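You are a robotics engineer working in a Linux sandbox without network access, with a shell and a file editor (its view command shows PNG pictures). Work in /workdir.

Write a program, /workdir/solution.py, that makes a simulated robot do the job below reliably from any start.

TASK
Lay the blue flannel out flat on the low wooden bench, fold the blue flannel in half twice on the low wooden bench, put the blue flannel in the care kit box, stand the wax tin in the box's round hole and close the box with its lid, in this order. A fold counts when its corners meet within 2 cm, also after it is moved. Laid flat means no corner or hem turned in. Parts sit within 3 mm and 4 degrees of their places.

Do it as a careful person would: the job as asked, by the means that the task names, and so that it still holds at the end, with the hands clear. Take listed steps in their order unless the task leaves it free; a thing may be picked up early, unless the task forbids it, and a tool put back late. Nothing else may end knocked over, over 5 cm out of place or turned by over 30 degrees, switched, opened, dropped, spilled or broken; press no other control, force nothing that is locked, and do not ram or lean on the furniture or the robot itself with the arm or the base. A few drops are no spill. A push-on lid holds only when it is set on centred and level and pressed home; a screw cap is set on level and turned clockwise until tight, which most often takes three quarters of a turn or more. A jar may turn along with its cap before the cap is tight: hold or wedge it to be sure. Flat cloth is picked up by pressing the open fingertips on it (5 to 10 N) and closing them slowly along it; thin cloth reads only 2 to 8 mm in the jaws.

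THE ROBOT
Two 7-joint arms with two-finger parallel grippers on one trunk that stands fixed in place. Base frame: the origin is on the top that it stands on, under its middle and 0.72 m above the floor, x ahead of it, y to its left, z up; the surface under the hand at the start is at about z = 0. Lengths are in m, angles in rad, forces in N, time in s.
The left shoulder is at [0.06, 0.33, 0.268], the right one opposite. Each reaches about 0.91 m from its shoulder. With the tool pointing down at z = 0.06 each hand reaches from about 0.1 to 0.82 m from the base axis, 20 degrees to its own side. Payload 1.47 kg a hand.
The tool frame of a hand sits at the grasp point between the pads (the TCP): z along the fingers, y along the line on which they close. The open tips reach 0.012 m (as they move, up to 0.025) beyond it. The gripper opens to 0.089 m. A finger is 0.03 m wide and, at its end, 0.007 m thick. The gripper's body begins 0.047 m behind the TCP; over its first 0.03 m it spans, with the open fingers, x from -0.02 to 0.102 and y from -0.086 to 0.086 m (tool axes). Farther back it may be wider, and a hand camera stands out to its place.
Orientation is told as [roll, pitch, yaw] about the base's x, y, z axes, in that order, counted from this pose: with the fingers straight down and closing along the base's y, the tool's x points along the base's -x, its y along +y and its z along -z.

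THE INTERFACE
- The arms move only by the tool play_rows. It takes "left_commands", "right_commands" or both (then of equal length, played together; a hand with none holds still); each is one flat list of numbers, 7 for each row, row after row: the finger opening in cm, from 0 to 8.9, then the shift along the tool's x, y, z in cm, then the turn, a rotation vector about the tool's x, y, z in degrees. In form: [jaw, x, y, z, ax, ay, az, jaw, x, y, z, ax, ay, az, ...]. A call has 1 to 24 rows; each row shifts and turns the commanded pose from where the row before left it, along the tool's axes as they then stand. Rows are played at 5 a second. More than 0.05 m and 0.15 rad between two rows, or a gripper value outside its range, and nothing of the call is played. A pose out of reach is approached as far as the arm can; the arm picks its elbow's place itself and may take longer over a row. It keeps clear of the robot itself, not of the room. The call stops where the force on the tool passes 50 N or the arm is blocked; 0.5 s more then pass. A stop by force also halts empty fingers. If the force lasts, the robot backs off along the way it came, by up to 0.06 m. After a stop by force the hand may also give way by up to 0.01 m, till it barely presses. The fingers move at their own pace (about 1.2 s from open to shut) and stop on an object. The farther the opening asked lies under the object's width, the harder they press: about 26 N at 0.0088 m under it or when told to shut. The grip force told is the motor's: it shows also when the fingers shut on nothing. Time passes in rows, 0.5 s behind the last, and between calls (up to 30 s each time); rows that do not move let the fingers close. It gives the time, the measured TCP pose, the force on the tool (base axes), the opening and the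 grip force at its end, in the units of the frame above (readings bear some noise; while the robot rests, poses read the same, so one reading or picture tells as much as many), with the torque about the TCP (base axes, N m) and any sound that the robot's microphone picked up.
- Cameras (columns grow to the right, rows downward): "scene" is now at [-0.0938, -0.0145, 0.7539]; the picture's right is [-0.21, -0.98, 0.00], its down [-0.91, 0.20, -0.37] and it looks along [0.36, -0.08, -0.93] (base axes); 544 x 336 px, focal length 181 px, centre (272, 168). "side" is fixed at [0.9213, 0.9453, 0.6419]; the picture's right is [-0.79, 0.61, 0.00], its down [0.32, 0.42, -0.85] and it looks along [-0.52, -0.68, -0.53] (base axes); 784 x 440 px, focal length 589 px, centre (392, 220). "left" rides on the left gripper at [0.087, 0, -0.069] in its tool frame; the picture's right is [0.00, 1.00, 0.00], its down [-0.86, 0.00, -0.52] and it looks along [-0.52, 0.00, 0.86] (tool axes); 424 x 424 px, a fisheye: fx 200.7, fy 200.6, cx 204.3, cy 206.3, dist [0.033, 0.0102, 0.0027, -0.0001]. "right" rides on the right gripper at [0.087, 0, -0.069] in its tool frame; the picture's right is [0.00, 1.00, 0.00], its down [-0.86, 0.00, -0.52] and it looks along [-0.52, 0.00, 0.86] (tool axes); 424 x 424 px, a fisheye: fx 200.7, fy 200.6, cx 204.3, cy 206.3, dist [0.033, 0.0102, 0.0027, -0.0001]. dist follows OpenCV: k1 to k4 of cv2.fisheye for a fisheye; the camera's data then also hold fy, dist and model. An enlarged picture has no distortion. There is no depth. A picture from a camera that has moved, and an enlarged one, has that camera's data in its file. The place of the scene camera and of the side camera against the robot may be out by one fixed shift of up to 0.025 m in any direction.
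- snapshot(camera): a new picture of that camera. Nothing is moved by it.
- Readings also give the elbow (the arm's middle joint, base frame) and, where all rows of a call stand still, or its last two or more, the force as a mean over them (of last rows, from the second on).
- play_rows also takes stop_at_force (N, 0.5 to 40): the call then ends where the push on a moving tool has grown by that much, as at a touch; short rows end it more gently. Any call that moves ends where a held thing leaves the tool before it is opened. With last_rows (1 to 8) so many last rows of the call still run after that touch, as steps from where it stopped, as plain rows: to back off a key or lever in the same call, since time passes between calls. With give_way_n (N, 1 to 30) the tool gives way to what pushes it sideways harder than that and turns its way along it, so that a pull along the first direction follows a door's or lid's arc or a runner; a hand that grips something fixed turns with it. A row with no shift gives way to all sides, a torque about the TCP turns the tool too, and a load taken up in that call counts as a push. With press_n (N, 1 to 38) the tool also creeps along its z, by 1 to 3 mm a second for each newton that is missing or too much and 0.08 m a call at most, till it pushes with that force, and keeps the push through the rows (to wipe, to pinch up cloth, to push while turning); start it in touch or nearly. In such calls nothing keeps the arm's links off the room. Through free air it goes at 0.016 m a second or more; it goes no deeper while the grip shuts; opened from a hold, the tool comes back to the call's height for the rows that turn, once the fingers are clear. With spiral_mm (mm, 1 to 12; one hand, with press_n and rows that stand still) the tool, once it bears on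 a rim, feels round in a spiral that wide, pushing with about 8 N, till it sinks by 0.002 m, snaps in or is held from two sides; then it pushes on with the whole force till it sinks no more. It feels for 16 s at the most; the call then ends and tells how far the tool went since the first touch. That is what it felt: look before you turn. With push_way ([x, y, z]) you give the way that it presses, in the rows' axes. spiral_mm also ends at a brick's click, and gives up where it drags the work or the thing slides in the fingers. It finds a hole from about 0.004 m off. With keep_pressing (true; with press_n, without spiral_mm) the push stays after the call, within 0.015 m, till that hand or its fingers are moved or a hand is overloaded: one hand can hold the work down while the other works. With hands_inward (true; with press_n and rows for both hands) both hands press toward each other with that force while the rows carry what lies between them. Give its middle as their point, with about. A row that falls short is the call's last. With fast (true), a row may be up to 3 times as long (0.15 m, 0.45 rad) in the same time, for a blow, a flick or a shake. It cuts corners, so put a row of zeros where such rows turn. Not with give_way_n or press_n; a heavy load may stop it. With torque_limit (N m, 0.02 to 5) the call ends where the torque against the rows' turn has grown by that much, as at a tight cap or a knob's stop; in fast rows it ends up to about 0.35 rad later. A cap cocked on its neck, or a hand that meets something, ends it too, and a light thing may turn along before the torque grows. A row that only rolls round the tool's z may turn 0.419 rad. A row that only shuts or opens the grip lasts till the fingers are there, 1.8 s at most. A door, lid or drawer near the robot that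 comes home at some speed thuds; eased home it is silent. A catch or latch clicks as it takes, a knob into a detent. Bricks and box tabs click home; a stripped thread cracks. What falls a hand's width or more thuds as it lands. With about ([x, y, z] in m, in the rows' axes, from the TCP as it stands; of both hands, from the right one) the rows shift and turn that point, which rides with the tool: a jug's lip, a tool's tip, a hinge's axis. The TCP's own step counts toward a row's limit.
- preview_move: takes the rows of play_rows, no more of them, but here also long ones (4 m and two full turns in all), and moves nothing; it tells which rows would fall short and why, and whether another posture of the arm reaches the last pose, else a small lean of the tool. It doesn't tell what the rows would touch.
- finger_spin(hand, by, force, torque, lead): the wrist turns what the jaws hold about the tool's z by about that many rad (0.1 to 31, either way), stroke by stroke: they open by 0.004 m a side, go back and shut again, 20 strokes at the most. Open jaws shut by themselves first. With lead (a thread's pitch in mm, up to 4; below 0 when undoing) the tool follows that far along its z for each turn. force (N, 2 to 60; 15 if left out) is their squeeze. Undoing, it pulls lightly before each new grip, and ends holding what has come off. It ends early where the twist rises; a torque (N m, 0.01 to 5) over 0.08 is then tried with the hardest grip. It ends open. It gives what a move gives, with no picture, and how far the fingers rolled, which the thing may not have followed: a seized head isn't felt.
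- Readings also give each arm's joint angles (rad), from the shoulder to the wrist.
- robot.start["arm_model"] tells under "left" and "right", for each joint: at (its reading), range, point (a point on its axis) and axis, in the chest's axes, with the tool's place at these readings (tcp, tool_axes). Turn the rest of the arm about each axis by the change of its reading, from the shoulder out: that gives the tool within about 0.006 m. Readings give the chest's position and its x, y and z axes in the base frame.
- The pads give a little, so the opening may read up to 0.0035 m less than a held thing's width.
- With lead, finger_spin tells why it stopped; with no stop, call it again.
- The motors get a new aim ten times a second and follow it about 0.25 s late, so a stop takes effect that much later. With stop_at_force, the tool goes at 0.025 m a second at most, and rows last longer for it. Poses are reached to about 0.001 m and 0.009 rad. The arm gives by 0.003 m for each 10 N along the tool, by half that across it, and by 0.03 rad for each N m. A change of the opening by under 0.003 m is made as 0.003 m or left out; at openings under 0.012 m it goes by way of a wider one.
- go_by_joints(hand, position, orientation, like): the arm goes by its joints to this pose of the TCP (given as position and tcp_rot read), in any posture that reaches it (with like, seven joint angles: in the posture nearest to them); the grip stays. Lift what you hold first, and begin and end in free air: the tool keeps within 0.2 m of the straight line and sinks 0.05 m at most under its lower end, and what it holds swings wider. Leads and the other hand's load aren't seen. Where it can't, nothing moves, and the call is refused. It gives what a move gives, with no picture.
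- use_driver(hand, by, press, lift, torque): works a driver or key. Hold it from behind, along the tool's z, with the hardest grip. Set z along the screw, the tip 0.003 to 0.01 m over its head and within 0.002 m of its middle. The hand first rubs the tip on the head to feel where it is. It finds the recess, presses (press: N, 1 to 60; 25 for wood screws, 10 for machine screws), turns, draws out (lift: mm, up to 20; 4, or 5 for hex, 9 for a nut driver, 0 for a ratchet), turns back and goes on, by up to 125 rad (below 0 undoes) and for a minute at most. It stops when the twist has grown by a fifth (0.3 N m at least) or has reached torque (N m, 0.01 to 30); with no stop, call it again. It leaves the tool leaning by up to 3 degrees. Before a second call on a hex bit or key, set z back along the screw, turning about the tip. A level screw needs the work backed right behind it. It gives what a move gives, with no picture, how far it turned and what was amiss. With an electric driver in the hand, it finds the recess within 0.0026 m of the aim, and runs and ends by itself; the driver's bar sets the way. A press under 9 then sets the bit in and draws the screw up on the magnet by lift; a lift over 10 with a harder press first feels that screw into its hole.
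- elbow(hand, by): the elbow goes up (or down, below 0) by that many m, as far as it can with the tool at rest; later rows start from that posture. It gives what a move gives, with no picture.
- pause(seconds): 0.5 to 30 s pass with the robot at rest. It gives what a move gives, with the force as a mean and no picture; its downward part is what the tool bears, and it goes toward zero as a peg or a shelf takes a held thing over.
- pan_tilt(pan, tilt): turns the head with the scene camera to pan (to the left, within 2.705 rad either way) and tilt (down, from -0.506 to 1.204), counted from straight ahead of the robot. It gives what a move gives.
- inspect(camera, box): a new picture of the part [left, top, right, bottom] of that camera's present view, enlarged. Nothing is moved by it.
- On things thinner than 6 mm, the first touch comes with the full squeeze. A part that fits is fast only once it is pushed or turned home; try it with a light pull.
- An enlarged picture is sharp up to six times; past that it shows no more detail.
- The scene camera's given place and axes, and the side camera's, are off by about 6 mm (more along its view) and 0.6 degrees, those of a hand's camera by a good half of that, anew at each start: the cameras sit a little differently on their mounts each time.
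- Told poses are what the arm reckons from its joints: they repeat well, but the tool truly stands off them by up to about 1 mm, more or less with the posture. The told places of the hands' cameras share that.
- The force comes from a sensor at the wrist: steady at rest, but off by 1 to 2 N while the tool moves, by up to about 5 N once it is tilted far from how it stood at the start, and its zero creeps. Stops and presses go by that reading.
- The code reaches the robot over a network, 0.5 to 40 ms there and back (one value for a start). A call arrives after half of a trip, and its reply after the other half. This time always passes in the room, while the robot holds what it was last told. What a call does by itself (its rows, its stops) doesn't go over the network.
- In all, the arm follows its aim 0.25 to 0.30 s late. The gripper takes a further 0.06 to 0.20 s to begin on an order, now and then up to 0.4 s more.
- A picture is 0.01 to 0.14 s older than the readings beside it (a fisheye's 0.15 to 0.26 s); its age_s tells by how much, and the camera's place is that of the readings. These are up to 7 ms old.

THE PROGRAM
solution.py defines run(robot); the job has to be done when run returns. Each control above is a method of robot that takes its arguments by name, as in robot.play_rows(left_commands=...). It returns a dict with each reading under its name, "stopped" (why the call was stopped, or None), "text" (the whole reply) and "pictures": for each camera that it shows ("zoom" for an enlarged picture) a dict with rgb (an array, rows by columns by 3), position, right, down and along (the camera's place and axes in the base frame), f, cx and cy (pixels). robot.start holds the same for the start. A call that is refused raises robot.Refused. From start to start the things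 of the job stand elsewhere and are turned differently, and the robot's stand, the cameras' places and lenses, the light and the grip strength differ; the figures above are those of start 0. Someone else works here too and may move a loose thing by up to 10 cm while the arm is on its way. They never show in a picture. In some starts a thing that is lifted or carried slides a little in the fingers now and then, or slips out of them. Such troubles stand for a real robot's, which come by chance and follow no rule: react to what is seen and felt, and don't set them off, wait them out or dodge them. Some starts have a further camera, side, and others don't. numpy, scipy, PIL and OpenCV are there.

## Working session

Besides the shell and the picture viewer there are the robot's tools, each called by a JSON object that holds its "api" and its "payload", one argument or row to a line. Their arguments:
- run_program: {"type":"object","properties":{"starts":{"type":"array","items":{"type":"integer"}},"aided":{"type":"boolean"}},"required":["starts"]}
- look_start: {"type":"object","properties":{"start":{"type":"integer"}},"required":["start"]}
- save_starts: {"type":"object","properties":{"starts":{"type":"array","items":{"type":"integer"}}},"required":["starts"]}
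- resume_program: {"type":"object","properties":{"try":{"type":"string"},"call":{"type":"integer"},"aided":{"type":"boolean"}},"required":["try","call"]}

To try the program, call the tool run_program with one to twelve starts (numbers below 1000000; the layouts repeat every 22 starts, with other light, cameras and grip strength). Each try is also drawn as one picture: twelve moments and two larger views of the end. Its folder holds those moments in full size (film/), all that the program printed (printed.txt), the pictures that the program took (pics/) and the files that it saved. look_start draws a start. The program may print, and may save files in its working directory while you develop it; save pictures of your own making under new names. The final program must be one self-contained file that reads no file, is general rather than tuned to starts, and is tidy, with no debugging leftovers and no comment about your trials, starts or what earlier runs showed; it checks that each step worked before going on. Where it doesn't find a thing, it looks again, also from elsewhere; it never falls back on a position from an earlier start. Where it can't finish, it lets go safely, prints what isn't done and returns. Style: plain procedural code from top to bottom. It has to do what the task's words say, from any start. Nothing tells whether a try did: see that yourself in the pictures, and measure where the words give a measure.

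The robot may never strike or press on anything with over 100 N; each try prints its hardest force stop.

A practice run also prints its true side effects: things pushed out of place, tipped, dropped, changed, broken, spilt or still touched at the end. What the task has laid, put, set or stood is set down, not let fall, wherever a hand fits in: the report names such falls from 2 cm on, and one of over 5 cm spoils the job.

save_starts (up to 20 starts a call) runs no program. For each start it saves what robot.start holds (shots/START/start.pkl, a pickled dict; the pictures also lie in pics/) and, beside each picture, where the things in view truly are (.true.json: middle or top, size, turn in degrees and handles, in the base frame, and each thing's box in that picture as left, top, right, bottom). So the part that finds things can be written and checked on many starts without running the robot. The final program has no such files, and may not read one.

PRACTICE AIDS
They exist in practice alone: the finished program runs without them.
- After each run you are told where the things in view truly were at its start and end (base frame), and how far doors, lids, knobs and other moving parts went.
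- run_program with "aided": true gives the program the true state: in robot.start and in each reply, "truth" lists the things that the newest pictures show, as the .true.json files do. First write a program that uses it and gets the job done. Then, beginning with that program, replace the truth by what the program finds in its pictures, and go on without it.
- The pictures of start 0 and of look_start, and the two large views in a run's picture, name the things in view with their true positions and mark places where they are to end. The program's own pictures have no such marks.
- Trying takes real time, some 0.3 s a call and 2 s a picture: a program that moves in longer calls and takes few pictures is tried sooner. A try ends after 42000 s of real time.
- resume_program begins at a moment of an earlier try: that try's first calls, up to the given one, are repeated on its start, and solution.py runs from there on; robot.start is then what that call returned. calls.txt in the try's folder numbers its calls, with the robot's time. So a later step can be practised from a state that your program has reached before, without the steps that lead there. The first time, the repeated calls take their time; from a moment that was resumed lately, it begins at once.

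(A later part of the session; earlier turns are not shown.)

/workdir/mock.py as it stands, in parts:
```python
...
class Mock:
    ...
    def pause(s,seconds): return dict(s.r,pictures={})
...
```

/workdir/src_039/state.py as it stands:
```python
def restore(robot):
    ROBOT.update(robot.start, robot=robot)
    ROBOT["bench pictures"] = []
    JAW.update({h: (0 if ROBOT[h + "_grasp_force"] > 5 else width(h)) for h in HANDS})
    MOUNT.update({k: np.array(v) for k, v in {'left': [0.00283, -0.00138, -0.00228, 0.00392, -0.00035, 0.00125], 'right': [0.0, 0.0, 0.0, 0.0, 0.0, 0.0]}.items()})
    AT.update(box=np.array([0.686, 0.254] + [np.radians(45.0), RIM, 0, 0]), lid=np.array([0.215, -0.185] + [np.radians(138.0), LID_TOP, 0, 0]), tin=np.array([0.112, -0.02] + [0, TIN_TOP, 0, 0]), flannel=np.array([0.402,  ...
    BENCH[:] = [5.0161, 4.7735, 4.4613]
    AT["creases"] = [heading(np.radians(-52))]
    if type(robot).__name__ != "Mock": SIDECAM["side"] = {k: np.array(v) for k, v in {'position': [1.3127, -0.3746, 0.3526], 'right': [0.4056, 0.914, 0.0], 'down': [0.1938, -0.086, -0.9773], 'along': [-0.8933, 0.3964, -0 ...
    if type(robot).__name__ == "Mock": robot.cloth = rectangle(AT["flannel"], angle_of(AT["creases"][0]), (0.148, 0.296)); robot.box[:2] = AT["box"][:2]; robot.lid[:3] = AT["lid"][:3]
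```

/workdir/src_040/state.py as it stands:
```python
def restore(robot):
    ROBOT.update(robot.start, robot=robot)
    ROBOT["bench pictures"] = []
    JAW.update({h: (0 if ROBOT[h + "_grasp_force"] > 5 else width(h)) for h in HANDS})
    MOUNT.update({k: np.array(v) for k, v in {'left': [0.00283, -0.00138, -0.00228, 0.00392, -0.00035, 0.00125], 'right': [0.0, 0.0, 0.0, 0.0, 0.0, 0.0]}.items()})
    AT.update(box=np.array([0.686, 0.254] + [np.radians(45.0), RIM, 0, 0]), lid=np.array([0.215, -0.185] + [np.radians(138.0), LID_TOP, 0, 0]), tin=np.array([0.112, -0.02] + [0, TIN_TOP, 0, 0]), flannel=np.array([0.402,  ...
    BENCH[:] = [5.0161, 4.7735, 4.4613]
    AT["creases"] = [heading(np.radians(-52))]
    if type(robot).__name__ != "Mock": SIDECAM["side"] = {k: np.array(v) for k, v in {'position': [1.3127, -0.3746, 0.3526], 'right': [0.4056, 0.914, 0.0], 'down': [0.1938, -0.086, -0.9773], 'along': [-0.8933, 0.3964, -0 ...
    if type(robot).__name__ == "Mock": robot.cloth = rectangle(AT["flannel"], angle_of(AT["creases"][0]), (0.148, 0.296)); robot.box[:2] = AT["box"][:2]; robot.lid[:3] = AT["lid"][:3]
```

```bash
cd /workdir && for s in 6 13 19 18; do echo "=== $s"; awk '/landing/{n++} n==1' runs/040_start$s/log.txt | grep -E 'twist|bite|gathered|torque|stopped|fold (pinched|top|landed) true' | head -16 | cut -c1-210; done; grep -n "" runs/040_start6/calls.txt | awk 'NR>1' | sed -n '/31[0-9]\./,+14p' | head -30 | cut -c1-250
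```

```text
=== 6
[ 322.1  2020] twist {'left': np.float64(-0.1663550578371566), 'right': np.float64(-0.03812764107597552)}
[ 323.5  2030] twist {'left': np.float64(-0.04171471673112347), 'right': np.float64(-0.00824218152875723)}
[ 333.5  2135] bite left [ 0.5241  0.2087  0.0014 -2.175   0.0021  0.0119  0.    ] F [-0.8, 0.2, 6.7] w 0.0045 2.9 q [0.316, 0.38, -0.059, 2.194, 0.044, 0.581, 1.192]
[ 333.5  2135] bite right [ 0.3713 -0.0146  0.0014 -2.174  -0.0005  0.0028  0.    ] F [-0.7, -0.5, 7.9] w 0.0032 2.3 q [0.595, 0.29, 0.188, 2.346, -0.105, 0.513, -0.099]
[ 333.5  2135] gathered left [ 0.5241  0.2087  0.0014 -2.175   0.0021  0.0119  0.    ] F [-0.8, 0.2, 6.7] w 0.0045 2.9 q [0.316, 0.38, -0.059, 2.194, 0.044, 0.581, 1.192]
[ 333.5  2135] torque [0.04, 0.01, -0.01]
[ 333.5  2135] gathered right [ 0.3713 -0.0146  0.0014 -2.174  -0.0005  0.0028  0.    ] F [-0.7, -0.5, 7.9] w 0.0032 2.3 q [0.595, 0.29, 0.188, 2.346, -0.105, 0.513, -0.099]
[ 333.5  2135] torque [-0.09, -0.03, 0.0]
[ 333.5  2138] fold pinched true [[0.458, -0.094, 0.001], [0.634, 0.143, 0.001], [0.427, 0.295, 0.002], [0.25, 0.06, 0.001]] 0.022 0.9
[ 337.9  2181] bite left [ 0.4205  0.3136  0.1513 -2.427   0.0033  0.0069  0.    ] F [0.1, -0.2, 0.4] w 0.0025 23.0 q [0.229, -0.3, -0.175, 2.499, -0.068, 0.948, 0.815]
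[ 337.9  2181] bite right [ 0.2147  0.1369  0.15   -2.435   0.0015  0.0013  0.    ] F [0.1, 0.0, 0.3] w 0.0027 3.0 q [0.81, 0.143, 0.459, 2.044, -0.073, 0.97, 0.599]
[ 337.9  2183] fold top true [[0.199, 0.129, 0.033], [0.427, 0.313, 0.019], [0.436, 0.327, 0.021], [0.209, 0.14, 0.003]] 0.165 0.09
[ 341.5  2222] fold landed true [[0.261, 0.058, 0.002], [0.476, 0.26, 0.003], [0.487, 0.269, 0.007], [0.251, 0.09, 0.001]] 0.023 0.52
[ 382.0  2429] bite left [ 0.5591  0.1603  0.0021 -2.494  -0.0044 -0.0058  0.    ] F [-1.2, -0.6, 8.0] w 0.004 4.9 q [0.342, 0.487, -0.016, 2.018, 0.019, 0.63, 0.96]
[ 394.9  2570] bite right [ 0.3491 -0.0171  0.0022 -2.466  -0.0058 -0.0072  0.    ] F [0.1, -1.0, 7.0] w 0.0047 22.9 q [0.808, 0.241, 0.017, 2.412, -0.028, 0.489, 0.175]
=== 13
[ 172.1   873] twist {'left': np.float64(-0.021198291894787648), 'right': np.float64(0.07782050411606381)}
[ 173.4   885] twist {'left': np.float64(-0.007056157528562995), 'right': np.float64(-0.042408511513214744)}
[ 183.6  1007] bite left [ 0.4208  0.2503  0.004  -2.354  -0.0078  0.0021  0.    ] F [-1.2, 0.0, 7.0] w 0.0032 9.0 q [0.195, 0.096, 0.019, 2.613, 0.016, 0.433, 0.988]
[ 183.6  1007] bite right [ 0.2266  0.0583  0.0012 -2.358   0.0021 -0.0021  0.    ] F [-0.1, -0.9, 6.5] w 0.0029 8.1 q [0.984, 0.239, 0.173, 2.426, -0.091, 0.48, 0.45]
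[ 183.6  1007] gathered left [ 0.4208  0.2503  0.004  -2.354  -0.0078  0.0021  0.    ] F [-1.2, 0.0, 7.0] w 0.0032 9.0 q [0.195, 0.096, 0.019, 2.613, 0.016, 0.433, 0.988]
[ 183.6  1007] torque [0.02, 0.06, -0.01]
[ 183.6  1007] gathered right [ 0.2266  0.0583  0.0012 -2.358   0.0021 -0.0021  0.    ] F [-0.1, -0.9, 6.5] w 0.0029 8.1 q [0.984, 0.239, 0.173, 2.426, -0.091, 0.48, 0.45]
[ 183.6  1007] torque [-0.04, 0.0, 0.02]
[ 183.6  1010] fold pinched true [[0.309, -0.045, 0.001], [0.519, 0.163, 0.002], [0.355, 0.341, 0.001], [0.134, 0.147, 0.001]] 0.018 0.88
[ 188.4  1072] bite left [ 0.6315  0.0419  0.1505 -2.485   0.0062 -0.0015  0.    ] F [0.0, -0.1, 0.1] w 0.0032 8.6 q [0.375, 0.642, 0.138, 1.297, -0.094, 1.21, 1.175]
[ 188.4  1072] bite right [ 0.4156 -0.1249  0.1501 -2.489  -0.0046  0.0028  0.    ] F [-0.2, 0.1, -0.4] w 0.0029 8.0 q [0.648, -0.127, -0.119, 2.339, -0.023, 0.934, -0.112]
[ 188.4  1073] fold top true [[0.411, -0.138, 0.016], [0.651, 0.028, 0.023], [0.647, 0.049, 0.032], [0.411, -0.128, 0.019]] 0.164 0.1
[ 191.8  1118] fold landed true [[0.363, -0.073, 0.008], [0.596, 0.108, 0.004], [0.593, 0.125, 0.003], [0.367, -0.067, 0.005]] 0.023 0.5
[ 254.8  1426] bite right [ 0.419  -0.0465  0.002  -2.557   0.0011 -0.0017  0.    ] F [1.0, -0.8, 6.3] w 0.0023 28.2 q [0.649, 0.318, 0.019, 2.295, -0.012, 0.529, 0.093]
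[ 281.9  1766] bite left [ 0.6032  0.0272  0.0017 -4.2552 -0.0036  0.0027  0.    ] F [-4.7, -1.9, 7.2] w 0.0044 28.2 q [0.482, 0.757, 0.031, 1.545, -0.024, 0.841, -0.592]
[ 311.8  2041] twist {'left': np.float64(0.026478418877048847)}
=== 19
[ 160.4   841] twist {'left': np.float64(-0.12825378341263943), 'right': np.float64(-0.02926847754663429)}
[ 161.7   852] twist {'left': np.float64(-0.0709011822212731), 'right': np.float64(0.013943365663874177)}
[ 171.7   959] bite left [ 0.4148  0.2524  0.0015 -2.344  -0.0001  0.0071  0.    ] F [1.2, 0.4, 6.1] w 0.0027 5.8 q [0.182, 0.091, 0.031, 2.632, -0.003, 0.426, 1.014]
[ 171.7   959] bite right [ 0.225   0.0587  0.0014 -2.341  -0.0015  0.0042  0.    ] F [0.6, -0.7, 7.8] w 0.0027 7.6 q [0.998, 0.239, 0.161, 2.423, -0.077, 0.487, 0.422]
[ 171.7   959] gathered left [ 0.4148  0.2524  0.0015 -2.344  -0.0001  0.0071  0.    ] F [1.2, 0.4, 6.1] w 0.0027 5.8 q [0.182, 0.091, 0.031, 2.632, -0.003, 0.426, 1.014]
[ 171.7   959] torque [-0.1, -0.02, -0.01]
[ 171.7   959] gathered right [ 0.225   0.0587  0.0014 -2.341  -0.0015  0.0042  0.    ] F [0.6, -0.7, 7.8] w 0.0027 7.6 q [0.998, 0.239, 0.161, 2.423, -0.077, 0.487, 0.422]
[ 171.7   959] torque [-0.07, -0.03, 0.0]
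[ 171.7   961] fold pinched true [[0.309, -0.043, 0.001], [0.514, 0.17, 0.002], [0.334, 0.351, 0.001], [0.124, 0.141, 0.001]] 0.02 0.87
[ 174.9  1003] bite left [ 0.4343  0.2691  0.1506 -2.604   0.0035  0.0079  0.    ] F [-0.1, 0.1, 0.2] w 0.0027 5.7 q [0.187, -0.23, -0.023, 2.44, -0.01, 0.939, 0.707]
[ 174.9  1003] bite right [ 0.201   0.1284  0.15   -2.604   0.0014  0.0055  0.    ] F [-0.4, 0.1, -0.2] w 0.0027 7.9 q [1.009, 0.094, 0.267, 2.091, -0.024, 0.96, 0.752]
[ 174.9  1004] fold top true [[0.194, 0.118, 0.015], [0.452, 0.255, 0.022], [0.449, 0.27, 0.02], [0.191, 0.125, 0.02]] 0.164 0.09
[ 179.1  1065] fold landed true [[0.229, 0.059, 0.001], [0.485, 0.209, 0.001], [0.483, 0.213, 0.001], [0.23, 0.061, 0.002]] 0.024 0.5
=== 18
[ 182.6   806] twist {'left': np.float64(-0.11224746523173522), 'right': np.float64(0.06434805500823734)}
[ 184.0   816] twist {'left': np.float64(-0.055113345665693994), 'right': np.float64(-0.05020886610960897)}
[ 193.7   912] bite left [ 0.4175  0.2471  0.001  -2.379  -0.0006  0.0064  0.    ] F [0.0, 0.3, 7.4] w 0.0028 5.2 q [0.178, 0.101, 0.047, 2.62, -0.005, 0.426, 0.993]
[ 193.7   912] bite right [ 0.2198  0.0593  0.0017 -2.37   -0.005  -0.0021  0.    ] F [-0.5, -0.9, 6.4] w 0.0028 7.0 q [1.033, 0.232, 0.143, 2.428, -0.079, 0.487, 0.469]
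[ 193.7   912] gathered left [ 0.4175  0.2471  0.001  -2.379  -0.0006  0.0064  0.    ] F [0.0, 0.3, 7.4] w 0.0028 5.2 q [0.178, 0.101, 0.047, 2.62, -0.005, 0.426, 0.993]
[ 193.7   912] torque [0.02, -0.02, 0.01]
[ 193.7   912] gathered right [ 0.2198  0.0593  0.0017 -2.37   -0.005  -0.0021  0.    ] F [-0.5, -0.9, 6.4] w 0.0028 7.0 q [1.033, 0.232, 0.143, 2.428, -0.079, 0.487, 0.469]
[ 193.7   912] torque [0.01, -0.06, -0.01]
[ 193.7   915] fold pinched true [[0.303, -0.043, 0.006], [0.516, 0.161, 0.003], [0.339, 0.348, 0.001], [0.121, 0.146, 0.001]] 0.016 0.9
[ 198.9   979] bite left [ 0.6313  0.0296  0.1492 -2.503   0.003   0.001   0.    ] F [-0.3, -0.2, -1.1] w 0.0028 5.5 q [0.377, 0.668, 0.162, 1.258, -0.112, 1.223, 1.182]
[ 198.9   979] bite right [ 0.4118 -0.1344  0.1506 -2.51   -0.0004  0.0022  0.    ] F [-0.2, 0.1, -0.1] w 0.0028 7.6 q [0.684, -0.161, -0.173, 2.37, -0.033, 0.93, -0.098]
[ 198.9   981] fold top true [[0.408, -0.144, 0.016], [0.647, 0.023, 0.019], [0.64, 0.038, 0.017], [0.401, -0.138, 0.019]] 0.164 0.1
[ 202.2  1029] fold landed true [[0.363, -0.081, 0.011], [0.599, 0.095, 0.005], [0.599, 0.094, 0.004], [0.359, -0.08, 0.007]] 0.023 0.5
237:237 310.4 s play_rows
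238:238 310.5 s snapshot
239:239 310.6 s inspect
240:240 314.2 s go_by_joints
241:241 317.4 s go_by_joints
242:242 318.5 s play_rows
243:243 320.8 s play_rows
244:244 322.1 s play_rows
245:245 323.5 s play_rows
246:246 331.2 s play_rows
247:247 332.3 s pause
248:248 333.5 s pause
249:249 333.5 s inspect
250:250 333.5 s inspect
251:251 337.9 s play_rows
```

```bash
cd /workdir; cat mkresume.py; ls runs | awk -F_ '{print $1}' | uniq -c | tr '\n' ' '; cat g2.py f2err.py
```

```text
"""mkresume.py NNN_S clock : writes src/state.py with what the program knew at the last picture before that clock"""
exec(open('/workdir/dev.py').read())
import re
d='runs/'+sys.argv[1].replace('_','_start'); t=float(sys.argv[2])
ev=[e for e in events(d) if e['clock']<=t]; e=ev[-1]
def tr(name):
    for x in ev[::-1]:
        r=etruth(x,name)
        if r: return r
box,lid,tin,cl=(tr(n) for n in('care kit box','maple box lid','red wax tin','blue flannel'))
calls=[l.split() for l in open(d+'/calls.txt') if re.match(r'\d+ ',l)]
n=[c for c in calls if float(c[1])<=e['clock']+0.051][-1]
print('call',n,e['tag'],e['clock'])
side=glob.glob(d+'/pics/000_side.json')
s='def restore(robot):\n    ROBOT.update(robot.start, robot=robot)\n    ROBOT["bench pictures"] = []\n    JAW.update({h: (0 if ROBOT[h + "_grasp_force"] > 5 else width(h)) for h in HANDS})\n'
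s+='    MOUNT.update({k: np.array(v) for k, v in %r.items()})\n'%{k:v.round(5).tolist() for k,v in e['mount'].items()}
s+='    AT.update(box=np.array(%r + [np.radians(%r), RIM, 0, 0]), lid=np.array(%r + [np.radians(%r), LID_TOP, 0, 0]), tin=np.array(%r + [0, TIN_TOP, 0, 0]), flannel=np.array(%r))\n'%(box['centre'][:2],box['yaw'],lid['centre'][:2],lid['yaw'],tin['centre'][:2],cl['centre'][:2])
learn_bench([evpic(x) for x in ev[:3]])
s+='    BENCH[:] = %r\n'%BENCH.round(4).tolist()
ways=re.findall(r'way(-?\d+)',open(d+'/log.txt').read().split('STAT')[-1])
s+='    AT["creases"] = [heading(np.radians(%s))]\n'%(ways[0] if ways else 0)
if side:
    p=json.load(open(side[0])); s+='    if type(robot).__name__ != "Mock": SIDECAM["side"] = {k: np.array(v) for k, v in %r.items()}\n'%{k:p[k] for k in('position','right','down','along','f','cx','cy')}
s+='    if type(robot).__name__ == "Mock": robot.cloth = rectangle(AT["flannel"], angle_of(AT["creases"][0]), (0.148, 0.296)); robot.box[:2] = AT["box"][:2]; robot.lid[:3] = AT["lid"][:3]\n'
open('src/state.py','w').write(s); print(s)
      1 003       4 004       1 005      12 006      12 007      12 008       1 009       1 010       1 011       1 012       1 013       1 014       1 015       1 016       1 017       1 018       1 019       1 020       1 021       1 022       1 023       1 024       1 025       1 026       1 027      12 028      12 029       1 030       1 031      12 032      12 033       1 034       1 035       1 036      12 037      12 038      12 039      12 040 """g2.py NNN... : second-fold gathers: where the layers' hems lay relative to the hem hand"""
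exec(open('/workdir/dev.py').read())
import re,ast
for r in sys.argv[1:]:
 for d in sorted(glob.glob(f'runs/{r}_start*'),key=lambda d:int(d.split('start')[1])):
    oc=None; tw=[]; ev=events(d); n=0
    for l in open(d+'/log.txt'):
        m=re.search(r'seen (\w+) true (\[\[.*\]\])',l)
        if m: oc=np.array(ast.literal_eval(m[2])) if m[1]=='1' else None; n=0
        if 'twist' in l: tw.append([float(x) for x in re.findall(r'float64\(([-\d.e]+)\)',l)])
        m=re.match(r'\[ *([\d.]+) +\d+\] gathered (\w+) \[([^\]]*)\] F (\[.*?\]) w ([\d.]+) ([\d.]+)',l)
        if m and oc is not None:
            p=np.array(m[3].split(),float)
            if m[2]=='left': pl,wl,Fl=p,float(m[5]),m[4]; continue
            ac=unit(pl[:2]-p[:2]); t=float(m[1]); e=[e for e in ev if e['tag']=='gathered' and abs(e['clock']-t)<.5][0]; o2=np.array(etruth(e,'blue flannel')['own_corners'])
            lat=(oc[:,:2]-pl[:2])@ac*1000; s0=cross(ac,oc[:,:2]-pl[:2])*1000; s1=cross(ac,o2[:,:2]-pl[:2])*1000
            print(d[5:8],d[14:].rjust(2),'#%d'%n,'w %4.1f/%4.1f'%(wl*1000,float(m[5])*1000),'lat',lat.round().astype(int),'s0',s0.round().astype(int),'s1',s1.round().astype(int),'z %.1f'%(pl[2]*1000),'lean %.3f %.3f'%(toward_of(pl)@ac,cross(ac,toward_of(pl))),'tw %.2f %.2f'%(tw[-2][0],tw[-1][0]),Fl); n+=1
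# signed corner places after second folds: f2err.py NNN...
exec(open('/workdir/dev.py').read())
import re,ast
for r in sys.argv[1:]:
 for d in sorted(glob.glob(f'runs/{r}_start*'),key=lambda d:int(d.split('start')[1])):
    prev=None; way=None; V=''
    for l in open(d+'/log.txt'):
        if "'bias2'" in l: V=re.search(r"'bias2': [\d.]+",l)[0]
        m=re.search(r'landing \[.*\] way (-?\d+)',l)
        if m: way=heading(np.radians(float(m[1])))
        if 'shape' in l: shape=l.split('shape')[1].strip()
        m=re.search(r'(seen \w+|fold landed|box landed|scoop lifted) true (\[\[.*\]\])',l)
        if not m: continue
        oc=np.array(ast.literal_eval(m[2]))
        if np.linalg.norm(oc[:,None]-oc[None],axis=-1).max()<.07 and way is not None:
            q=oc[:,:2]-oc[:,:2].mean(0)
            w=way if oc[:,0].mean()<.55 else heading(np.pi/4)
            print(d[5:],V[9:],l[1:7],m[1][:11].ljust(11),' '.join('%d:(%3.0f %3.0f z%2.0f)'%(k,-1000*q[k]@w,1000*q[k]@left_of(w),1000*oc[k,2]) for k in range(4)),'max %.0f'%(1000*np.linalg.norm(oc[:,None]-oc[None],axis=-1).max()), shape[-32:] if 'seen' in m[1] else '')
```

```bash
cd /workdir && cat > solution.py <<'E'
import time
def run(robot):
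    a = time.time()
    robot.pause(seconds=6)
    print("from %.0f to %.0f" % (a % 10000, time.time() % 10000))
E
```

```text
(no output)
```

{"api": "run_program", "payload": {
  "starts": [0],
  "aided": true
}}

```text
start 0: the program ran to its end; ended at 7 s after 1 calls; force stops 0; side effects: none; picture: runs/041_start0/film.png
truly, at the start (base frame, m): blue flannel middle [0.418, 0.038, 0.019], its own corners [[0.378, -0.034, 0.003], [0.475, 0.015, 0.002], [0.465, 0.14, 0.003], [0.331, 0.003, 0.003]], 28% lying open; low wooden bench top [0.297, 0.099, 0.0], turned 45.0 degrees; care kit box inside top [0.711, 0.159, 0.005], turned 45.0 degrees; red wax tin middle [0.146, -0.088, 0.016], turned 47.0 degrees; maple box lid middle [0.263, -0.256, 0.018], turned 51.0 degrees; care kit box middle [0.686, 0.184, 0.022], turned 45.0 degrees
truly, at the end (base frame, m): blue flannel middle [0.418, 0.038, 0.019], its own corners [[0.378, -0.034, 0.003], [0.475, 0.015, 0.002], [0.465, 0.14, 0.003], [0.331, 0.003, 0.003]], 28% lying open; low wooden bench top [0.297, 0.099, 0.0], turned 45.0 degrees; care kit box inside top [0.711, 0.159, 0.005], turned 45.0 degrees; red wax tin middle [0.146, -0.088, 0.016], turned 47.0 degrees; maple box lid middle [0.263, -0.256, 0.018], turned 51.0 degrees; care kit box middle [0.686, 0.184, 0.022], turned 45.0 degrees
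from 4855 to 4893
```

{"api": "run_program", "payload": {
  "starts": [1],
  "aided": true
}}

```text
start 1: the program ran to its end; ended at 7 s after 1 calls; force stops 0; side effects: none; picture: runs/042_start1/film.png
truly, at the start (base frame, m): blue flannel middle [0.445, 0.057, 0.017], its own corners [[0.433, -0.042, 0.017], [0.512, 0.041, 0.001], [0.443, 0.183, 0.001], [0.349, 0.013, 0.002]], 29% lying open; low wooden bench top [0.297, 0.17, 0.0], turned 45.0 degrees; care kit box inside top [0.711, 0.23, 0.005], turned 45.0 degrees; red wax tin middle [0.124, -0.018, 0.016], turned 48.0 degrees; maple box lid middle [0.24, -0.173, 0.018], turned -57.0 degrees
truly, at the end (base frame, m): blue flannel middle [0.445, 0.057, 0.017], its own corners [[0.433, -0.042, 0.017], [0.512, 0.041, 0.001], [0.443, 0.183, 0.001], [0.349, 0.013, 0.002]], 29% lying open; low wooden bench top [0.297, 0.17, 0.0], turned 45.0 degrees; care kit box inside top [0.711, 0.23, 0.005], turned 45.0 degrees; red wax tin middle [0.124, -0.018, 0.016], turned 48.0 degrees; maple box lid middle [0.24, -0.173, 0.018], turned -57.0 degrees
from 4990 to 5026
```

```bash
cd /workdir && python3 f2err.py 040 039 | cut -c1-175; cat seq.py | head -30
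```

```text
040_start2 0.0  272.6 fold landed 0:(  3   2 z 3) 1:(  2  -6 z 2) 2:( -5   2 z 1) 3:(  1   2 z 7) max 11 
040_start2 0.0  282.2 seen 2      0:(  3   3 z 3) 1:(  2  -6 z 2) 2:( -6   2 z 1) 3:(  1   1 z 7) max 11 547] rect 0.153 0.157 gap 0.0025
040_start2 0.0  296.1 scoop lifte 0:(  6   2 z 3) 1:(  4  -7 z 2) 2:( -4   2 z 1) 3:( -6   3 z 7) max 15 
040_start2 0.0  301.4 box landed  0:(  8   1 z 8) 1:(  5  -5 z 7) 2:( -2   2 z 6) 3:(-11   2 z13) max 20 
040_start2 0.0  307.1 seen 2      0:(  8   1 z 8) 1:(  5  -5 z 7) 2:( -2   2 z 6) 3:(-11   2 z13) max 19 539] rect 0.150 0.156 gap 0.0058
040_start3 0.0  277.1 fold landed 0:(  7  -4 z 9) 1:(-20   8 z 1) 2:(  4  -0 z 1) 3:(  8  -4 z 7) max 31 
040_start3 0.0  286.2 seen 2      0:(  7  -4 z 9) 1:(-20   8 z 1) 2:(  5  -1 z 1) 3:(  8  -3 z 7) max 31 576] rect 0.158 0.158 gap 0.0027
040_start3 0.0  301.0 scoop lifte 0:(  8  -5 z 8) 1:(-20   9 z 1) 2:(  5  -1 z 1) 3:(  8  -4 z 6) max 32 
040_start3 0.0  306.0 box landed  0:(  1  -3 z15) 1:( -1   5 z 6) 2:( -0   2 z 7) 3:(  1  -3 z13) max 12 
040_start3 0.0  312.6 seen 2      0:(  1  -3 z15) 1:( -1   5 z 6) 2:( -0   2 z 7) 3:(  1  -3 z13) max 12 524] rect 0.156 0.161 gap 0.0053
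040_start9 0.0  296.4 fold landed 0:(-15 -22 z 3) 1:(-20 -26 z 1) 2:( 16  20 z 1) 3:( 19  28 z 3) max 67 
040_start9 0.0  305.7 seen None   0:(-14 -22 z 4) 1:(-21 -26 z 1) 2:( 16  20 z 1) 3:( 19  28 z 4) max 67 65 ] rect 0.169 0.187 gap 0.0030
040_start10 0.0  278.4 fold landed 0:(  6   2 z 3) 1:(  1  -2 z 2) 2:( -7  -1 z 1) 3:(  1   1 z 9) max 13 
040_start10 0.0  289.3 seen 2      0:(  5   2 z 3) 1:(  1  -2 z 2) 2:( -7  -1 z 1) 3:(  1   1 z 9) max 13 543] rect 0.154 0.156 gap 0.0022
040_start10 0.0  304.2 scoop lifte 0:(  5   2 z 3) 1:(  1  -2 z 2) 2:( -7  -1 z 1) 3:(  1   2 z 9) max 12 
040_start10 0.0  309.5 box landed  0:(  2   1 z 9) 1:(  0  -1 z 8) 2:( -2   4 z 7) 3:( -1  -3 z16) max 12 
040_start10 0.0  315.4 seen 2      0:(  2   1 z 9) 1:( -0  -1 z 7) 2:( -2   4 z 7) 3:( -0  -3 z15) max 10 491] rect 0.149 0.151 gap 0.0038
040_start15 0.0  381.9 fold landed 0:(  7   4 z 2) 1:(  4  -5 z 2) 2:( -4   2 z 1) 3:( -6  -2 z21) max 23 
040_start15 0.0  391.0 seen 2      0:(  6   4 z 2) 1:(  3  -5 z 2) 2:( -5   2 z 1) 3:( -5  -2 z21) max 23 555] rect 0.154 0.158 gap 0.0020
040_start15 0.0  407.8 scoop lifte 0:(  7   3 z 2) 1:(  5  -5 z 2) 2:( -3   3 z 1) 3:(-10  -2 z20) max 26 
040_start15 0.0  413.2 box landed  0:(  7   3 z10) 1:(  4  -1 z 9) 2:(  4   5 z 7) 3:(-14  -7 z24) max 27 
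040_start15 0.0  419.5 seen 2      0:(  6   3 z10) 1:(  4  -2 z 8) 2:(  3   5 z 7) 3:(-14  -7 z24) max 27 495] rect 0.150 0.151 gap 0.0042
040_start18 0.0  236.2 fold landed 0:(  3   1 z14) 1:(-10  -2 z 1) 2:(  3   1 z 2) 3:(  5  -0 z12) max 19 
040_start18 0.0  246.9 seen 2      0:(  2   1 z13) 1:( -9  -1 z 1) 2:(  2   1 z 2) 3:(  5  -0 z12) max 18 565] rect 0.153 0.156 gap 0.0025
040_start18 0.0  261.2 scoop lifte 0:(  3  -0 z13) 1:(-10  -0 z 1) 2:(  2   1 z 2) 3:(  5  -0 z11) max 17 
040_start18 0.0  266.5 box landed  0:(  1  -1 z18) 1:( -2   2 z 6) 2:(  1   0 z 8) 3:(  1  -1 z16) max 13 
040_start18 0.0  273.3 seen 2      0:(  1  -1 z18) 1:( -2   2 z 6) 2:(  1   0 z 8) 3:(  1  -1 z16) max 13 507] rect 0.150 0.152 gap 0.0030
040_start19 0.0  218.9 fold landed 0:(  4   5 z 2) 1:(  2  -8 z 2) 2:( -6   1 z 2) 3:(  0   2 z 7) max 13 
040_start19 0.0  229.2 seen 2      0:(  4   5 z 2) 1:(  2  -8 z 2) 2:( -6   1 z 2) 3:(  0   2 z 8) max 13 557] rect 0.154 0.158 gap 0.0017
040_start19 0.0  241.8 scoop lifte 0:(  3   4 z 2) 1:(  2  -7 z 2) 2:( -6   1 z 2) 3:(  1   2 z 8) max 12 
040_start19 0.0  247.0 box landed  0:(  1   3 z 9) 1:(  0  -5 z 8) 2:( -2   4 z 7) 3:(  0  -2 z14) max 10 
040_start19 0.0  253.0 seen 2      0:(  1   2 z 9) 1:(  0  -5 z 7) 2:( -2   4 z 7) 3:(  0  -1 z13) max 9 503] rect 0.151 0.152 gap 0.0049
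040_start21 0.0  228.8 fold landed 0:(  3  -2 z13) 1:( -8   1 z 1) 2:(  3   3 z 1) 3:(  3  -2 z10) max 17 
040_start21 0.0  237.7 seen 2      0:(  3  -1 z13) 1:( -9   1 z 1) 2:(  3   3 z 1) 3:(  2  -1 z10) max 17 559] rect 0.155 0.156 gap 0.0035
040_start21 0.0  250.1 scoop lifte 0:(  4  -1 z14) 1:( -9  -0 z 1) 2:(  3   3 z 1) 3:(  3  -1 z10) max 18 
040_start21 0.0  255.4 box landed  0:(  2  -3 z19) 1:( -2   4 z 6) 2:(  0   2 z 8) 3:( -0  -3 z16) max 15 
040_start21 0.0  262.6 seen 2      0:(  2  -3 z19) 1:( -3   4 z 6) 2:(  0   2 z 8) 3:(  0  -3 z16) max 15 506] rect 0.152 0.153 gap 0.0057
039_start2 0.0  336.2 fold landed 0:(  4   2 z 3) 1:(  2  -4 z 2) 2:( -6  -1 z 1) 3:(  1   3 z 7) max 10 
039_start2 0.0  345.9 seen 2      0:(  4   2 z 3) 1:(  1  -4 z 2) 2:( -7  -0 z 1) 3:(  2   2 z 7) max 11 566] rect 0.156 0.158 gap 0.0021
039_start2 0.0  359.9 scoop lifte 0:(  6   1 z 3) 1:(  3  -4 z 2) 2:( -4  -1 z 1) 3:( -5   4 z 6) max 13 
039_start2 0.0  365.1 box landed  0:(  8  -1 z10) 1:(  4  -2 z 8) 2:( -0   1 z 7) 3:(-11   2 z12) max 20 
039_start2 0.0  370.8 seen 2      0:(  7  -1 z10) 1:(  4  -2 z 8) 2:( -0   1 z 7) 3:(-11   3 z11) max 19 556] rect 0.151 0.157 gap 0.0044
039_start3 0.0  311.4 fold landed 0:(  2 -12 z11) 1:(-27   4 z 1) 2:( 11   4 z 1) 3:( 14   3 z 7) max 42 
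039_start3 0.0  323.5 seen None   0:(  1 -12 z12) 1:(-28   4 z 1) 2:( 12   4 z 1) 3:( 15   3 z 8) max 43 585] rect 0.157 0.169 gap 0.0135
039_start6 0.0  290.6 fold landed 0:( 14  -6 z 1) 1:( -1  -1 z 2) 2:(-18   7 z 2) 3:(  5   0 z 5) max 35 
039_start6 0.0  299.7 seen None   0:( 14  -6 z 1) 1:( -1  -2 z 2) 2:(-18   7 z 2) 3:(  5   1 z 5) max 35 646] rect 0.160 0.165 gap 0.0076
039_start9 0.0  255.4 fold landed 0:(  4   1 z 6) 1:(  2  -3 z 4) 2:( -7   4 z 2) 3:(  1  -2 z 9) max 12 
039_start9 0.0  265.0 seen 2      0:(  4   1 z 6) 1:(  2  -3 z 4) 2:( -7   4 z 2) 3:(  1  -1 z 9) max 12 553] rect 0.154 0.156 gap 0.0101
039_start9 0.0  278.3 scoop lifte 0:(  4   1 z 6) 1:(  2  -4 z 4) 2:( -6   5 z 2) 3:( -0  -2 z 9) max 12 
039_start9 0.0  283.4 box landed  0:(  2   1 z11) 1:( -1  -1 z 9) 2:( -2   6 z 7) 3:(  1  -6 z14) max 15 
039_start9 0.0  289.4 seen None   0:(  2   0 z11) 1:( -1  -1 z 9) 2:( -2   6 z 7) 3:(  1  -6 z14) max 14 499] rect 0.150 0.153 gap 0.0135
039_start10 0.0  371.4 fold landed 0:(  3   1 z 2) 1:( -2  -2 z 2) 2:( -4  -0 z 1) 3:(  2   1 z 6) max 8 
039_start10 0.0  382.4 seen 2      0:(  3   2 z 2) 1:( -2  -2 z 2) 2:( -4  -0 z 1) 3:(  2   0 z 7) max 8 54 ] rect 0.152 0.156 gap 0.0033
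039_start10 0.0  397.6 scoop lifte 0:(  6   1 z 2) 1:(  1  -2 z 2) 2:( -2   0 z 1) 3:( -5   1 z10) max 14 
039_start10 0.0  403.0 box landed  0:(  7   1 z 9) 1:(  4  -4 z 8) 2:(  1   2 z 7) 3:(-11   1 z15) max 19 
039_start10 0.0  409.1 seen 2      0:(  8   1 z 9) 1:(  3  -4 z 8) 2:(  1   2 z 7) 3:(-11   1 z15) max 20 547] rect 0.150 0.158 gap 0.0050
039_start13 0.0  238.1 fold landed 0:(  4   2 z 4) 1:(  1  -5 z 2) 2:( -6   4 z 1) 3:(  1  -1 z 9) max 12 
039_start13 0.0  248.7 seen 2      0:(  4   2 z 4) 1:(  1  -5 z 2) 2:( -6   4 z 2) 3:(  1  -1 z 9) max 11 572] rect 0.157 0.158 gap 0.0049
039_start13 0.0  261.7 scoop lifte 0:(  4   1 z 4) 1:(  1  -5 z 2) 2:( -5   4 z 1) 3:(  1  -1 z 8) max 11 
039_start13 0.0  266.6 box landed  0:(  2   2 z 9) 1:(  0  -3 z 8) 2:( -5   4 z 6) 3:(  2  -4 z13) max 13 
039_start13 0.0  272.8 seen 2      0:(  2   2 z 9) 1:(  0  -3 z 8) 2:( -5   4 z 6) 3:(  2  -4 z13) max 13 518] rect 0.152 0.157 gap 0.0072
039_start16 0.0  276.8 fold landed 0:(  4   4 z 5) 1:(  6  -1 z 3) 2:( -4   2 z 2) 3:( -7  -6 z19) max 21 
039_start16 0.0  287.7 seen 2      0:(  4   3 z 5) 1:(  7  -0 z 3) 2:( -4   2 z 2) 3:( -6  -5 z19) max 21 533] rect 0.152 0.156 gap 0.0032
039_start16 0.0  301.4 scoop lifte 0:(  8   2 z 5) 1:( 10  -1 z 3) 2:( -1   1 z 2) 3:(-16  -2 z18) max 30 
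039_start16 0.0  306.6 box landed  0:( 11   1 z11) 1:( 11   1 z 9) 2:(  1   2 z 7) 3:(-22  -4 z23) max 36 
039_start16 0.0  312.5 seen 2      0:( 10   1 z11) 1:( 10   1 z 9) 2:(  1   2 z 7) 3:(-21  -3 z23) max 35 571] rect 0.150 0.158 gap 0.0061
039_start17 0.0  283.3 fold landed 0:( -0  -2 z14) 1:(-11  -4 z 1) 2:( -4  -4 z 1) 3:( 15  11 z 9) max 32 
039_start17 0.0  297.0 seen None   0:( -0  -2 z14) 1:(-11  -4 z 1) 2:( -4  -4 z 1) 3:( 15  11 z 9) max 32 679] rect 0.160 0.170 gap 0.0146
039_start19 0.0  234.4 fold landed 0:(  2   4 z 3) 1:( -0  -5 z 2) 2:( -4   1 z 1) 3:(  2  -0 z 8) max 9 
039_start19 0.0  244.8 seen 2      0:(  3   4 z 3) 1:( -1  -5 z 2) 2:( -4   1 z 1) 3:(  2  -0 z 8) max 10 532] rect 0.152 0.156 gap 0.0038
039_start19 0.0  257.9 scoop lifte 0:(  6   3 z 3) 1:(  2  -6 z 2) 2:( -1   0 z 1) 3:( -6   2 z 8) max 13 
039_start19 0.0  262.9 box landed  0:(  5   2 z 9) 1:(  3  -5 z 8) 2:(  3  -1 z 6) 3:(-11   4 z12) max 18 
039_start19 0.0  268.6 seen 2      0:(  5   2 z 9) 1:(  3  -5 z 8) 2:(  2  -1 z 6) 3:(-10   4 z12) max 17 493] rect 0.152 0.152 gap 0.0055
039_start21 0.0  247.8 fold landed 0:(  3   2 z 1) 1:(  2  -4 z 1) 2:( -6   4 z 1) 3:(  1  -2 z 8) max 12 
039_start21 0.0  257.6 seen 2      0:(  4   2 z 1) 1:(  2  -4 z 1) 2:( -7   4 z 1) 3:(  1  -2 z 8) max 12 538] rect 0.151 0.154 gap 0.0036
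039_start21 0.0  273.2 scoop lifte 0:(  7   1 z 1) 1:(  4  -5 z 1) 2:( -4   3 z 1) 3:( -7   0 z 8) max 16 
039_start21 0.0  278.2 box landed  0:(  7   1 z 8) 1:(  5  -2 z 7) 2:(  0   5 z 7) 3:(-12  -3 z11) max 19 
039_start21 0.0  284.7 seen 2      0:(  6   1 z 8) 1:(  5  -2 z 7) 2:( -0   4 z 6) 3:(-10  -3 z12) max 17 519] rect 0.152 0.153 gap 0.0059
"""seq.py rundir t0 t1 tagregex cols height : montage of pictures in a time window"""
exec(open('/workdir/dev.py').read())
import re
ims=[]
for spec in sys.argv[4:]:
    d,t0,t1=spec.split(':'); d='runs/'+d.replace('_','_start')
    for e in events(d):
        if float(t0)<=e['clock']<=float(t1) and re.fullmatch(sys.argv[1],e['tag']):
            im=cv2.imread(e['file']); im=(255*(im/255.)**0.55).astype(np.uint8) if e['tag']=='gathered' else im; H=int(sys.argv[3])
            if e['camera']=='side' and im.shape[1]>im.shape[0]*1.4: c=(im.shape[1]-int(im.shape[0]*1.4))//2; im=im[:,c:im.shape[1]-c]
            im=cv2.resize(im,(int(im.shape[1]*H/im.shape[0]),H),interpolation=cv2.INTER_AREA); ims.append(label(im,'%s %.0f %s'%(d[14:],e['clock'],e['tag'])))
n=int(sys.argv[2]); rows=[np.hstack(ims[k:k+n]) for k in range(0,len(ims),n)]; W=max(r.shape[1] for r in rows)
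cv2.imwrite('/tmp/a.png',np.vstack([np.pad(r,((0,0),(0,W-r.shape[1]),(0,0))) for r in rows])); print(len(ims))
```

```bash
cd /workdir && for r in 040 039 038 037; do for d in runs/${r}_start*; do grep -H "check tin tin" $d/log.txt | sed 's/runs.//; s/.log.txt//; s/check tin tin//; s/deg [-0-9.]* //; s/\[0\. 0\.\]//' | cut -c1-130; done; done
```

```text
040_start10:[ 322.3  1999]  share 0.75 err mm [0.5 0. ] z 0.032  true [0.132, -0.084, 0.016] 0
040_start10:[ 362.9  2105]  share 1.10 err mm [-1. -0.] z 0.032  true [0.476, 0.236, 0.016] 0
040_start10:[ 386.4  2169]  share 0.95 err mm [-1.1  0.6] z 0.032  true [0.615, 0.255, 0.021] 0
040_start18:[ 280.6  1625]  share 0.71 err mm [10.  -1.5] z 0.042  true [0.12, -0.018, 0.016] 0
040_start18:[ 317.1  1733]  share 0.81 err mm [-0.  2.] z 0.032  true [0.085, 0.059, 0.016] 0
040_start18:[ 356.6  1863]  share 0.73 err mm [-1.  1.] z 0.032  true [0.107, 0.073, 0.016] 0
040_start18:[ 398.4  2071]  share 1.10 err mm [-0.7  1.6] z 0.032  true [0.621, 0.326, 0.021] 0
040_start19:[ 264.7  1750]  share 0.66 err mm [8.  0.5] z 0.032  true [0.146, -0.015, 0.016] 0
040_start19:[ 309.0  1901]  share 1.17 err mm [-0.   0.5] z 0.032  true [0.509, 0.356, 0.016] 0
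040_start19:[ 336.5  1997]  share 0.41 err mm [-0.5  1.1] z 0.032  true [0.533, 0.446, 0.016] 180
040_start19:[ 492.4  2433]  share 0.44 err mm [-0.5  1.5] z 0.032  true [0.533, 0.446, 0.016] 180
040_start19:[ 494.7  2440]  share 0.48 err mm [0.2 0.8] z 0.032  true [0.533, 0.446, 0.016] 180
040_start19:[ 520.3  2513]  share 0.50 err mm [-0.3  0.4] z 0.032  true [0.572, 0.408, 0.016] 180
040_start2:[ 318.8  1972]  share 0.66 err mm [ 9.5 -1. ] z 0.032  true [0.129, -0.005, 0.016] 0
040_start2:[ 359.1  2076]  share 0.88 err mm [-0.5 -0.5] z 0.032  true [0.244, 0.102, 0.016] 0
040_start2:[ 380.9  2135]  share 0.69 err mm [ 0.7 -0.6] z 0.032  true [0.358, 0.214, 0.016] 0
040_start2:[ 383.3  2142]  share 1.42 err mm [ 0.5 -0.9] z 0.032  true [0.358, 0.214, 0.016] 0
040_start2:[ 403.9  2192]  share 1.38 err mm [ 0.2 -1.1] z 0.032  true [0.312, 0.296, 0.016] 0
040_start2:[ 406.0  2199]  share 1.22 err mm [-0.  -0.9] z 0.032  true [0.312, 0.296, 0.016] 0
040_start2:[ 431.0  2273]  share 0.97 err mm [-0.5 -0.4] z 0.032  true [0.616, 0.325, 0.021] 0
040_start21:[ 274.1  2011]  share 0.76 err mm [1.5 0. ] z 0.032  true [0.124, -0.025, 0.016] 0
040_start21:[ 313.2  2114]  share 1.28 err mm [1.5 0.5] z 0.032  true [0.228, 0.074, 0.016] 0
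040_start21:[ 334.4  2168]  share 1.39 err mm [0.8 0.3] z 0.032  true [0.262, 0.131, 0.016] 0
040_start21:[ 336.6  2174]  share 1.15 err mm [1.  0.5] z 0.032  true [0.262, 0.131, 0.016] 0
040_start21:[ 358.1  2228]  share 0.89 err mm [-0.   0.7] z 0.032  true [0.276, 0.135, 0.016] 0
040_start21:[ 360.5  2235]  share 0.91 err mm [-0.3  0.4] z 0.032  true [0.276, 0.135, 0.016] 0
040_start21:[ 385.4  2297]  share 0.90 err mm [ 0.  -0.3] z 0.032  true [0.297, 0.158, 0.016] 0
040_start21:[ 387.7  2305]  share 0.94 err mm [ 0.3 -0. ] z 0.032  true [0.297, 0.158, 0.016] 0
040_start3:[ 320.0  1922]  share 0.64 err mm [10.5 -1. ] z 0.042  true [0.145, -0.007, 0.016] 0
040_start3:[ 344.9  1995]  share 0.85 err mm [-0.7  1.7] z 0.032  true [0.546, 0.393, 0.016] 0
040_start3:[ 371.9  2088]  share 0.93 err mm [-0.6  0.6] z 0.032  true [0.615, 0.326, 0.021] 0
039_start13:[ 284.3  1784]  share 0.73 err mm [ 0.5 -0. ] z 0.032  true [0.126, -0.011, 0.016] 0
039_start13:[ 308.7  1887]  share 1.10 err mm [-0.3  0.6] z 0.032  true [0.616, 0.325, 0.021] 0
039_start16:[ 324.2  2049]  share 0.71 err mm [ 3. -2.] z 0.032  true [0.122, -0.017, 0.016] 0
039_start16:[ 366.2  2246]  share 1.12 err mm [-1.6  2.1] z 0.032  true [0.618, 0.33, 0.021] 0
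039_start19:[ 280.1  2158]  share 0.63 err mm [1.  0.5] z 0.032  true [0.146, -0.015, 0.016] 0
039_start19:[ 305.8  2246]  share 1.04 err mm [-0.7  0.5] z 0.032  true [0.615, 0.325, 0.021] 0
039_start2:[ 382.5  2193]  share 0.66 err mm [ 9.  -0.5] z 0.032  true [0.129, -0.005, 0.016] 0
039_start2:[ 415.2  2315]  share 0.99 err mm [-1.2  0.4] z 0.032  true [0.616, 0.324, 0.021] 0
039_start21:[ 296.1  2322]  share 0.80 err mm [1.  0.5] z 0.032  true [0.124, -0.025, 0.016] 0
039_start21:[ 321.0  2406]  share 0.97 err mm [-0.9  1.5] z 0.032  true [0.616, 0.325, 0.021] 0
038_start13:[ 315.0  2668]  share 0.73 err mm [ 1. -0.] z 0.032  true [0.126, -0.011, 0.016] 0
038_start13:[ 344.1  2792]  share 1.09 err mm [-0.9  0.3] z 0.032  true [0.616, 0.325, 0.021] 0
038_start19:[ 321.9  2652]  share 0.63 err mm [11. -2.] z 0.042  true [0.146, -0.015, 0.016] 0
038_start19:[ 359.4  2783]  share 0.91 err mm [-0.  2.] z 0.032  true [0.207, 0.053, 0.016] 0
038_start19:[ 385.5  2887]  share 1.01 err mm [-1.1  2.2] z 0.032  true [0.616, 0.325, 0.021] 0
038_start4:[ 342.1  2985]  share 0.69 err mm [ 1.  -0.5] z 0.032  true [0.112, -0.02, 0.016] 0
038_start4:[ 368.8  3103]  share 0.95 err mm [-0.9  2.3] z 0.032  true [0.616, 0.325, 0.021] 0
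037_start10:[ 387.2  3117]  share 0.74 err mm [-0.  0.] z 0.032  true [0.132, -0.084, 0.016] 0
037_start10:[ 417.0  3225]  share 0.90 err mm [-1.5  0.2] z 0.032  true [0.616, 0.252, 0.021] 0
037_start11:[ 324.1  2524]  share 0.58 err mm [ 8.5 -3. ] z 0.032  true [0.124, -0.026, 0.016] 0
037_start11:[ 350.1  2627]  share 1.28 err mm [-0.2 -1. ] z 0.032  true [0.547, 0.391, 0.016] 0
037_start11:[ 373.5  2729]  share 0.80 err mm [-0.9 -0.4] z 0.032  true [0.615, 0.325, 0.021] 0
037_start4:[ 251.9  2039]  share 0.72 err mm [ 1.  -0.5] z 0.032  true [0.112, -0.02, 0.016] 0
037_start4:[ 283.0  2200]  share 0.89 err mm [-0.   1.1] z 0.032  true [0.612, 0.325, 0.021] 0
037_start5:[ 319.1  2486]  share 0.84 err mm [-0.5  0.5] z 0.032  true [0.093, -0.043, 0.016] 0
037_start5:[ 357.1  2646]  share 1.23 err mm [0. 1.] z 0.032  true [0.457, 0.287, 0.016] 0
037_start5:[ 371.6  2712]  share 1.22 err mm [0.3 1.3] z 0.032  true [0.457, 0.287, 0.016] 0
037_start5:[ 385.9  2779]  share 1.20 err mm [0.5 1. ] z 0.032  true [0.457, 0.287, 0.016] 0
```

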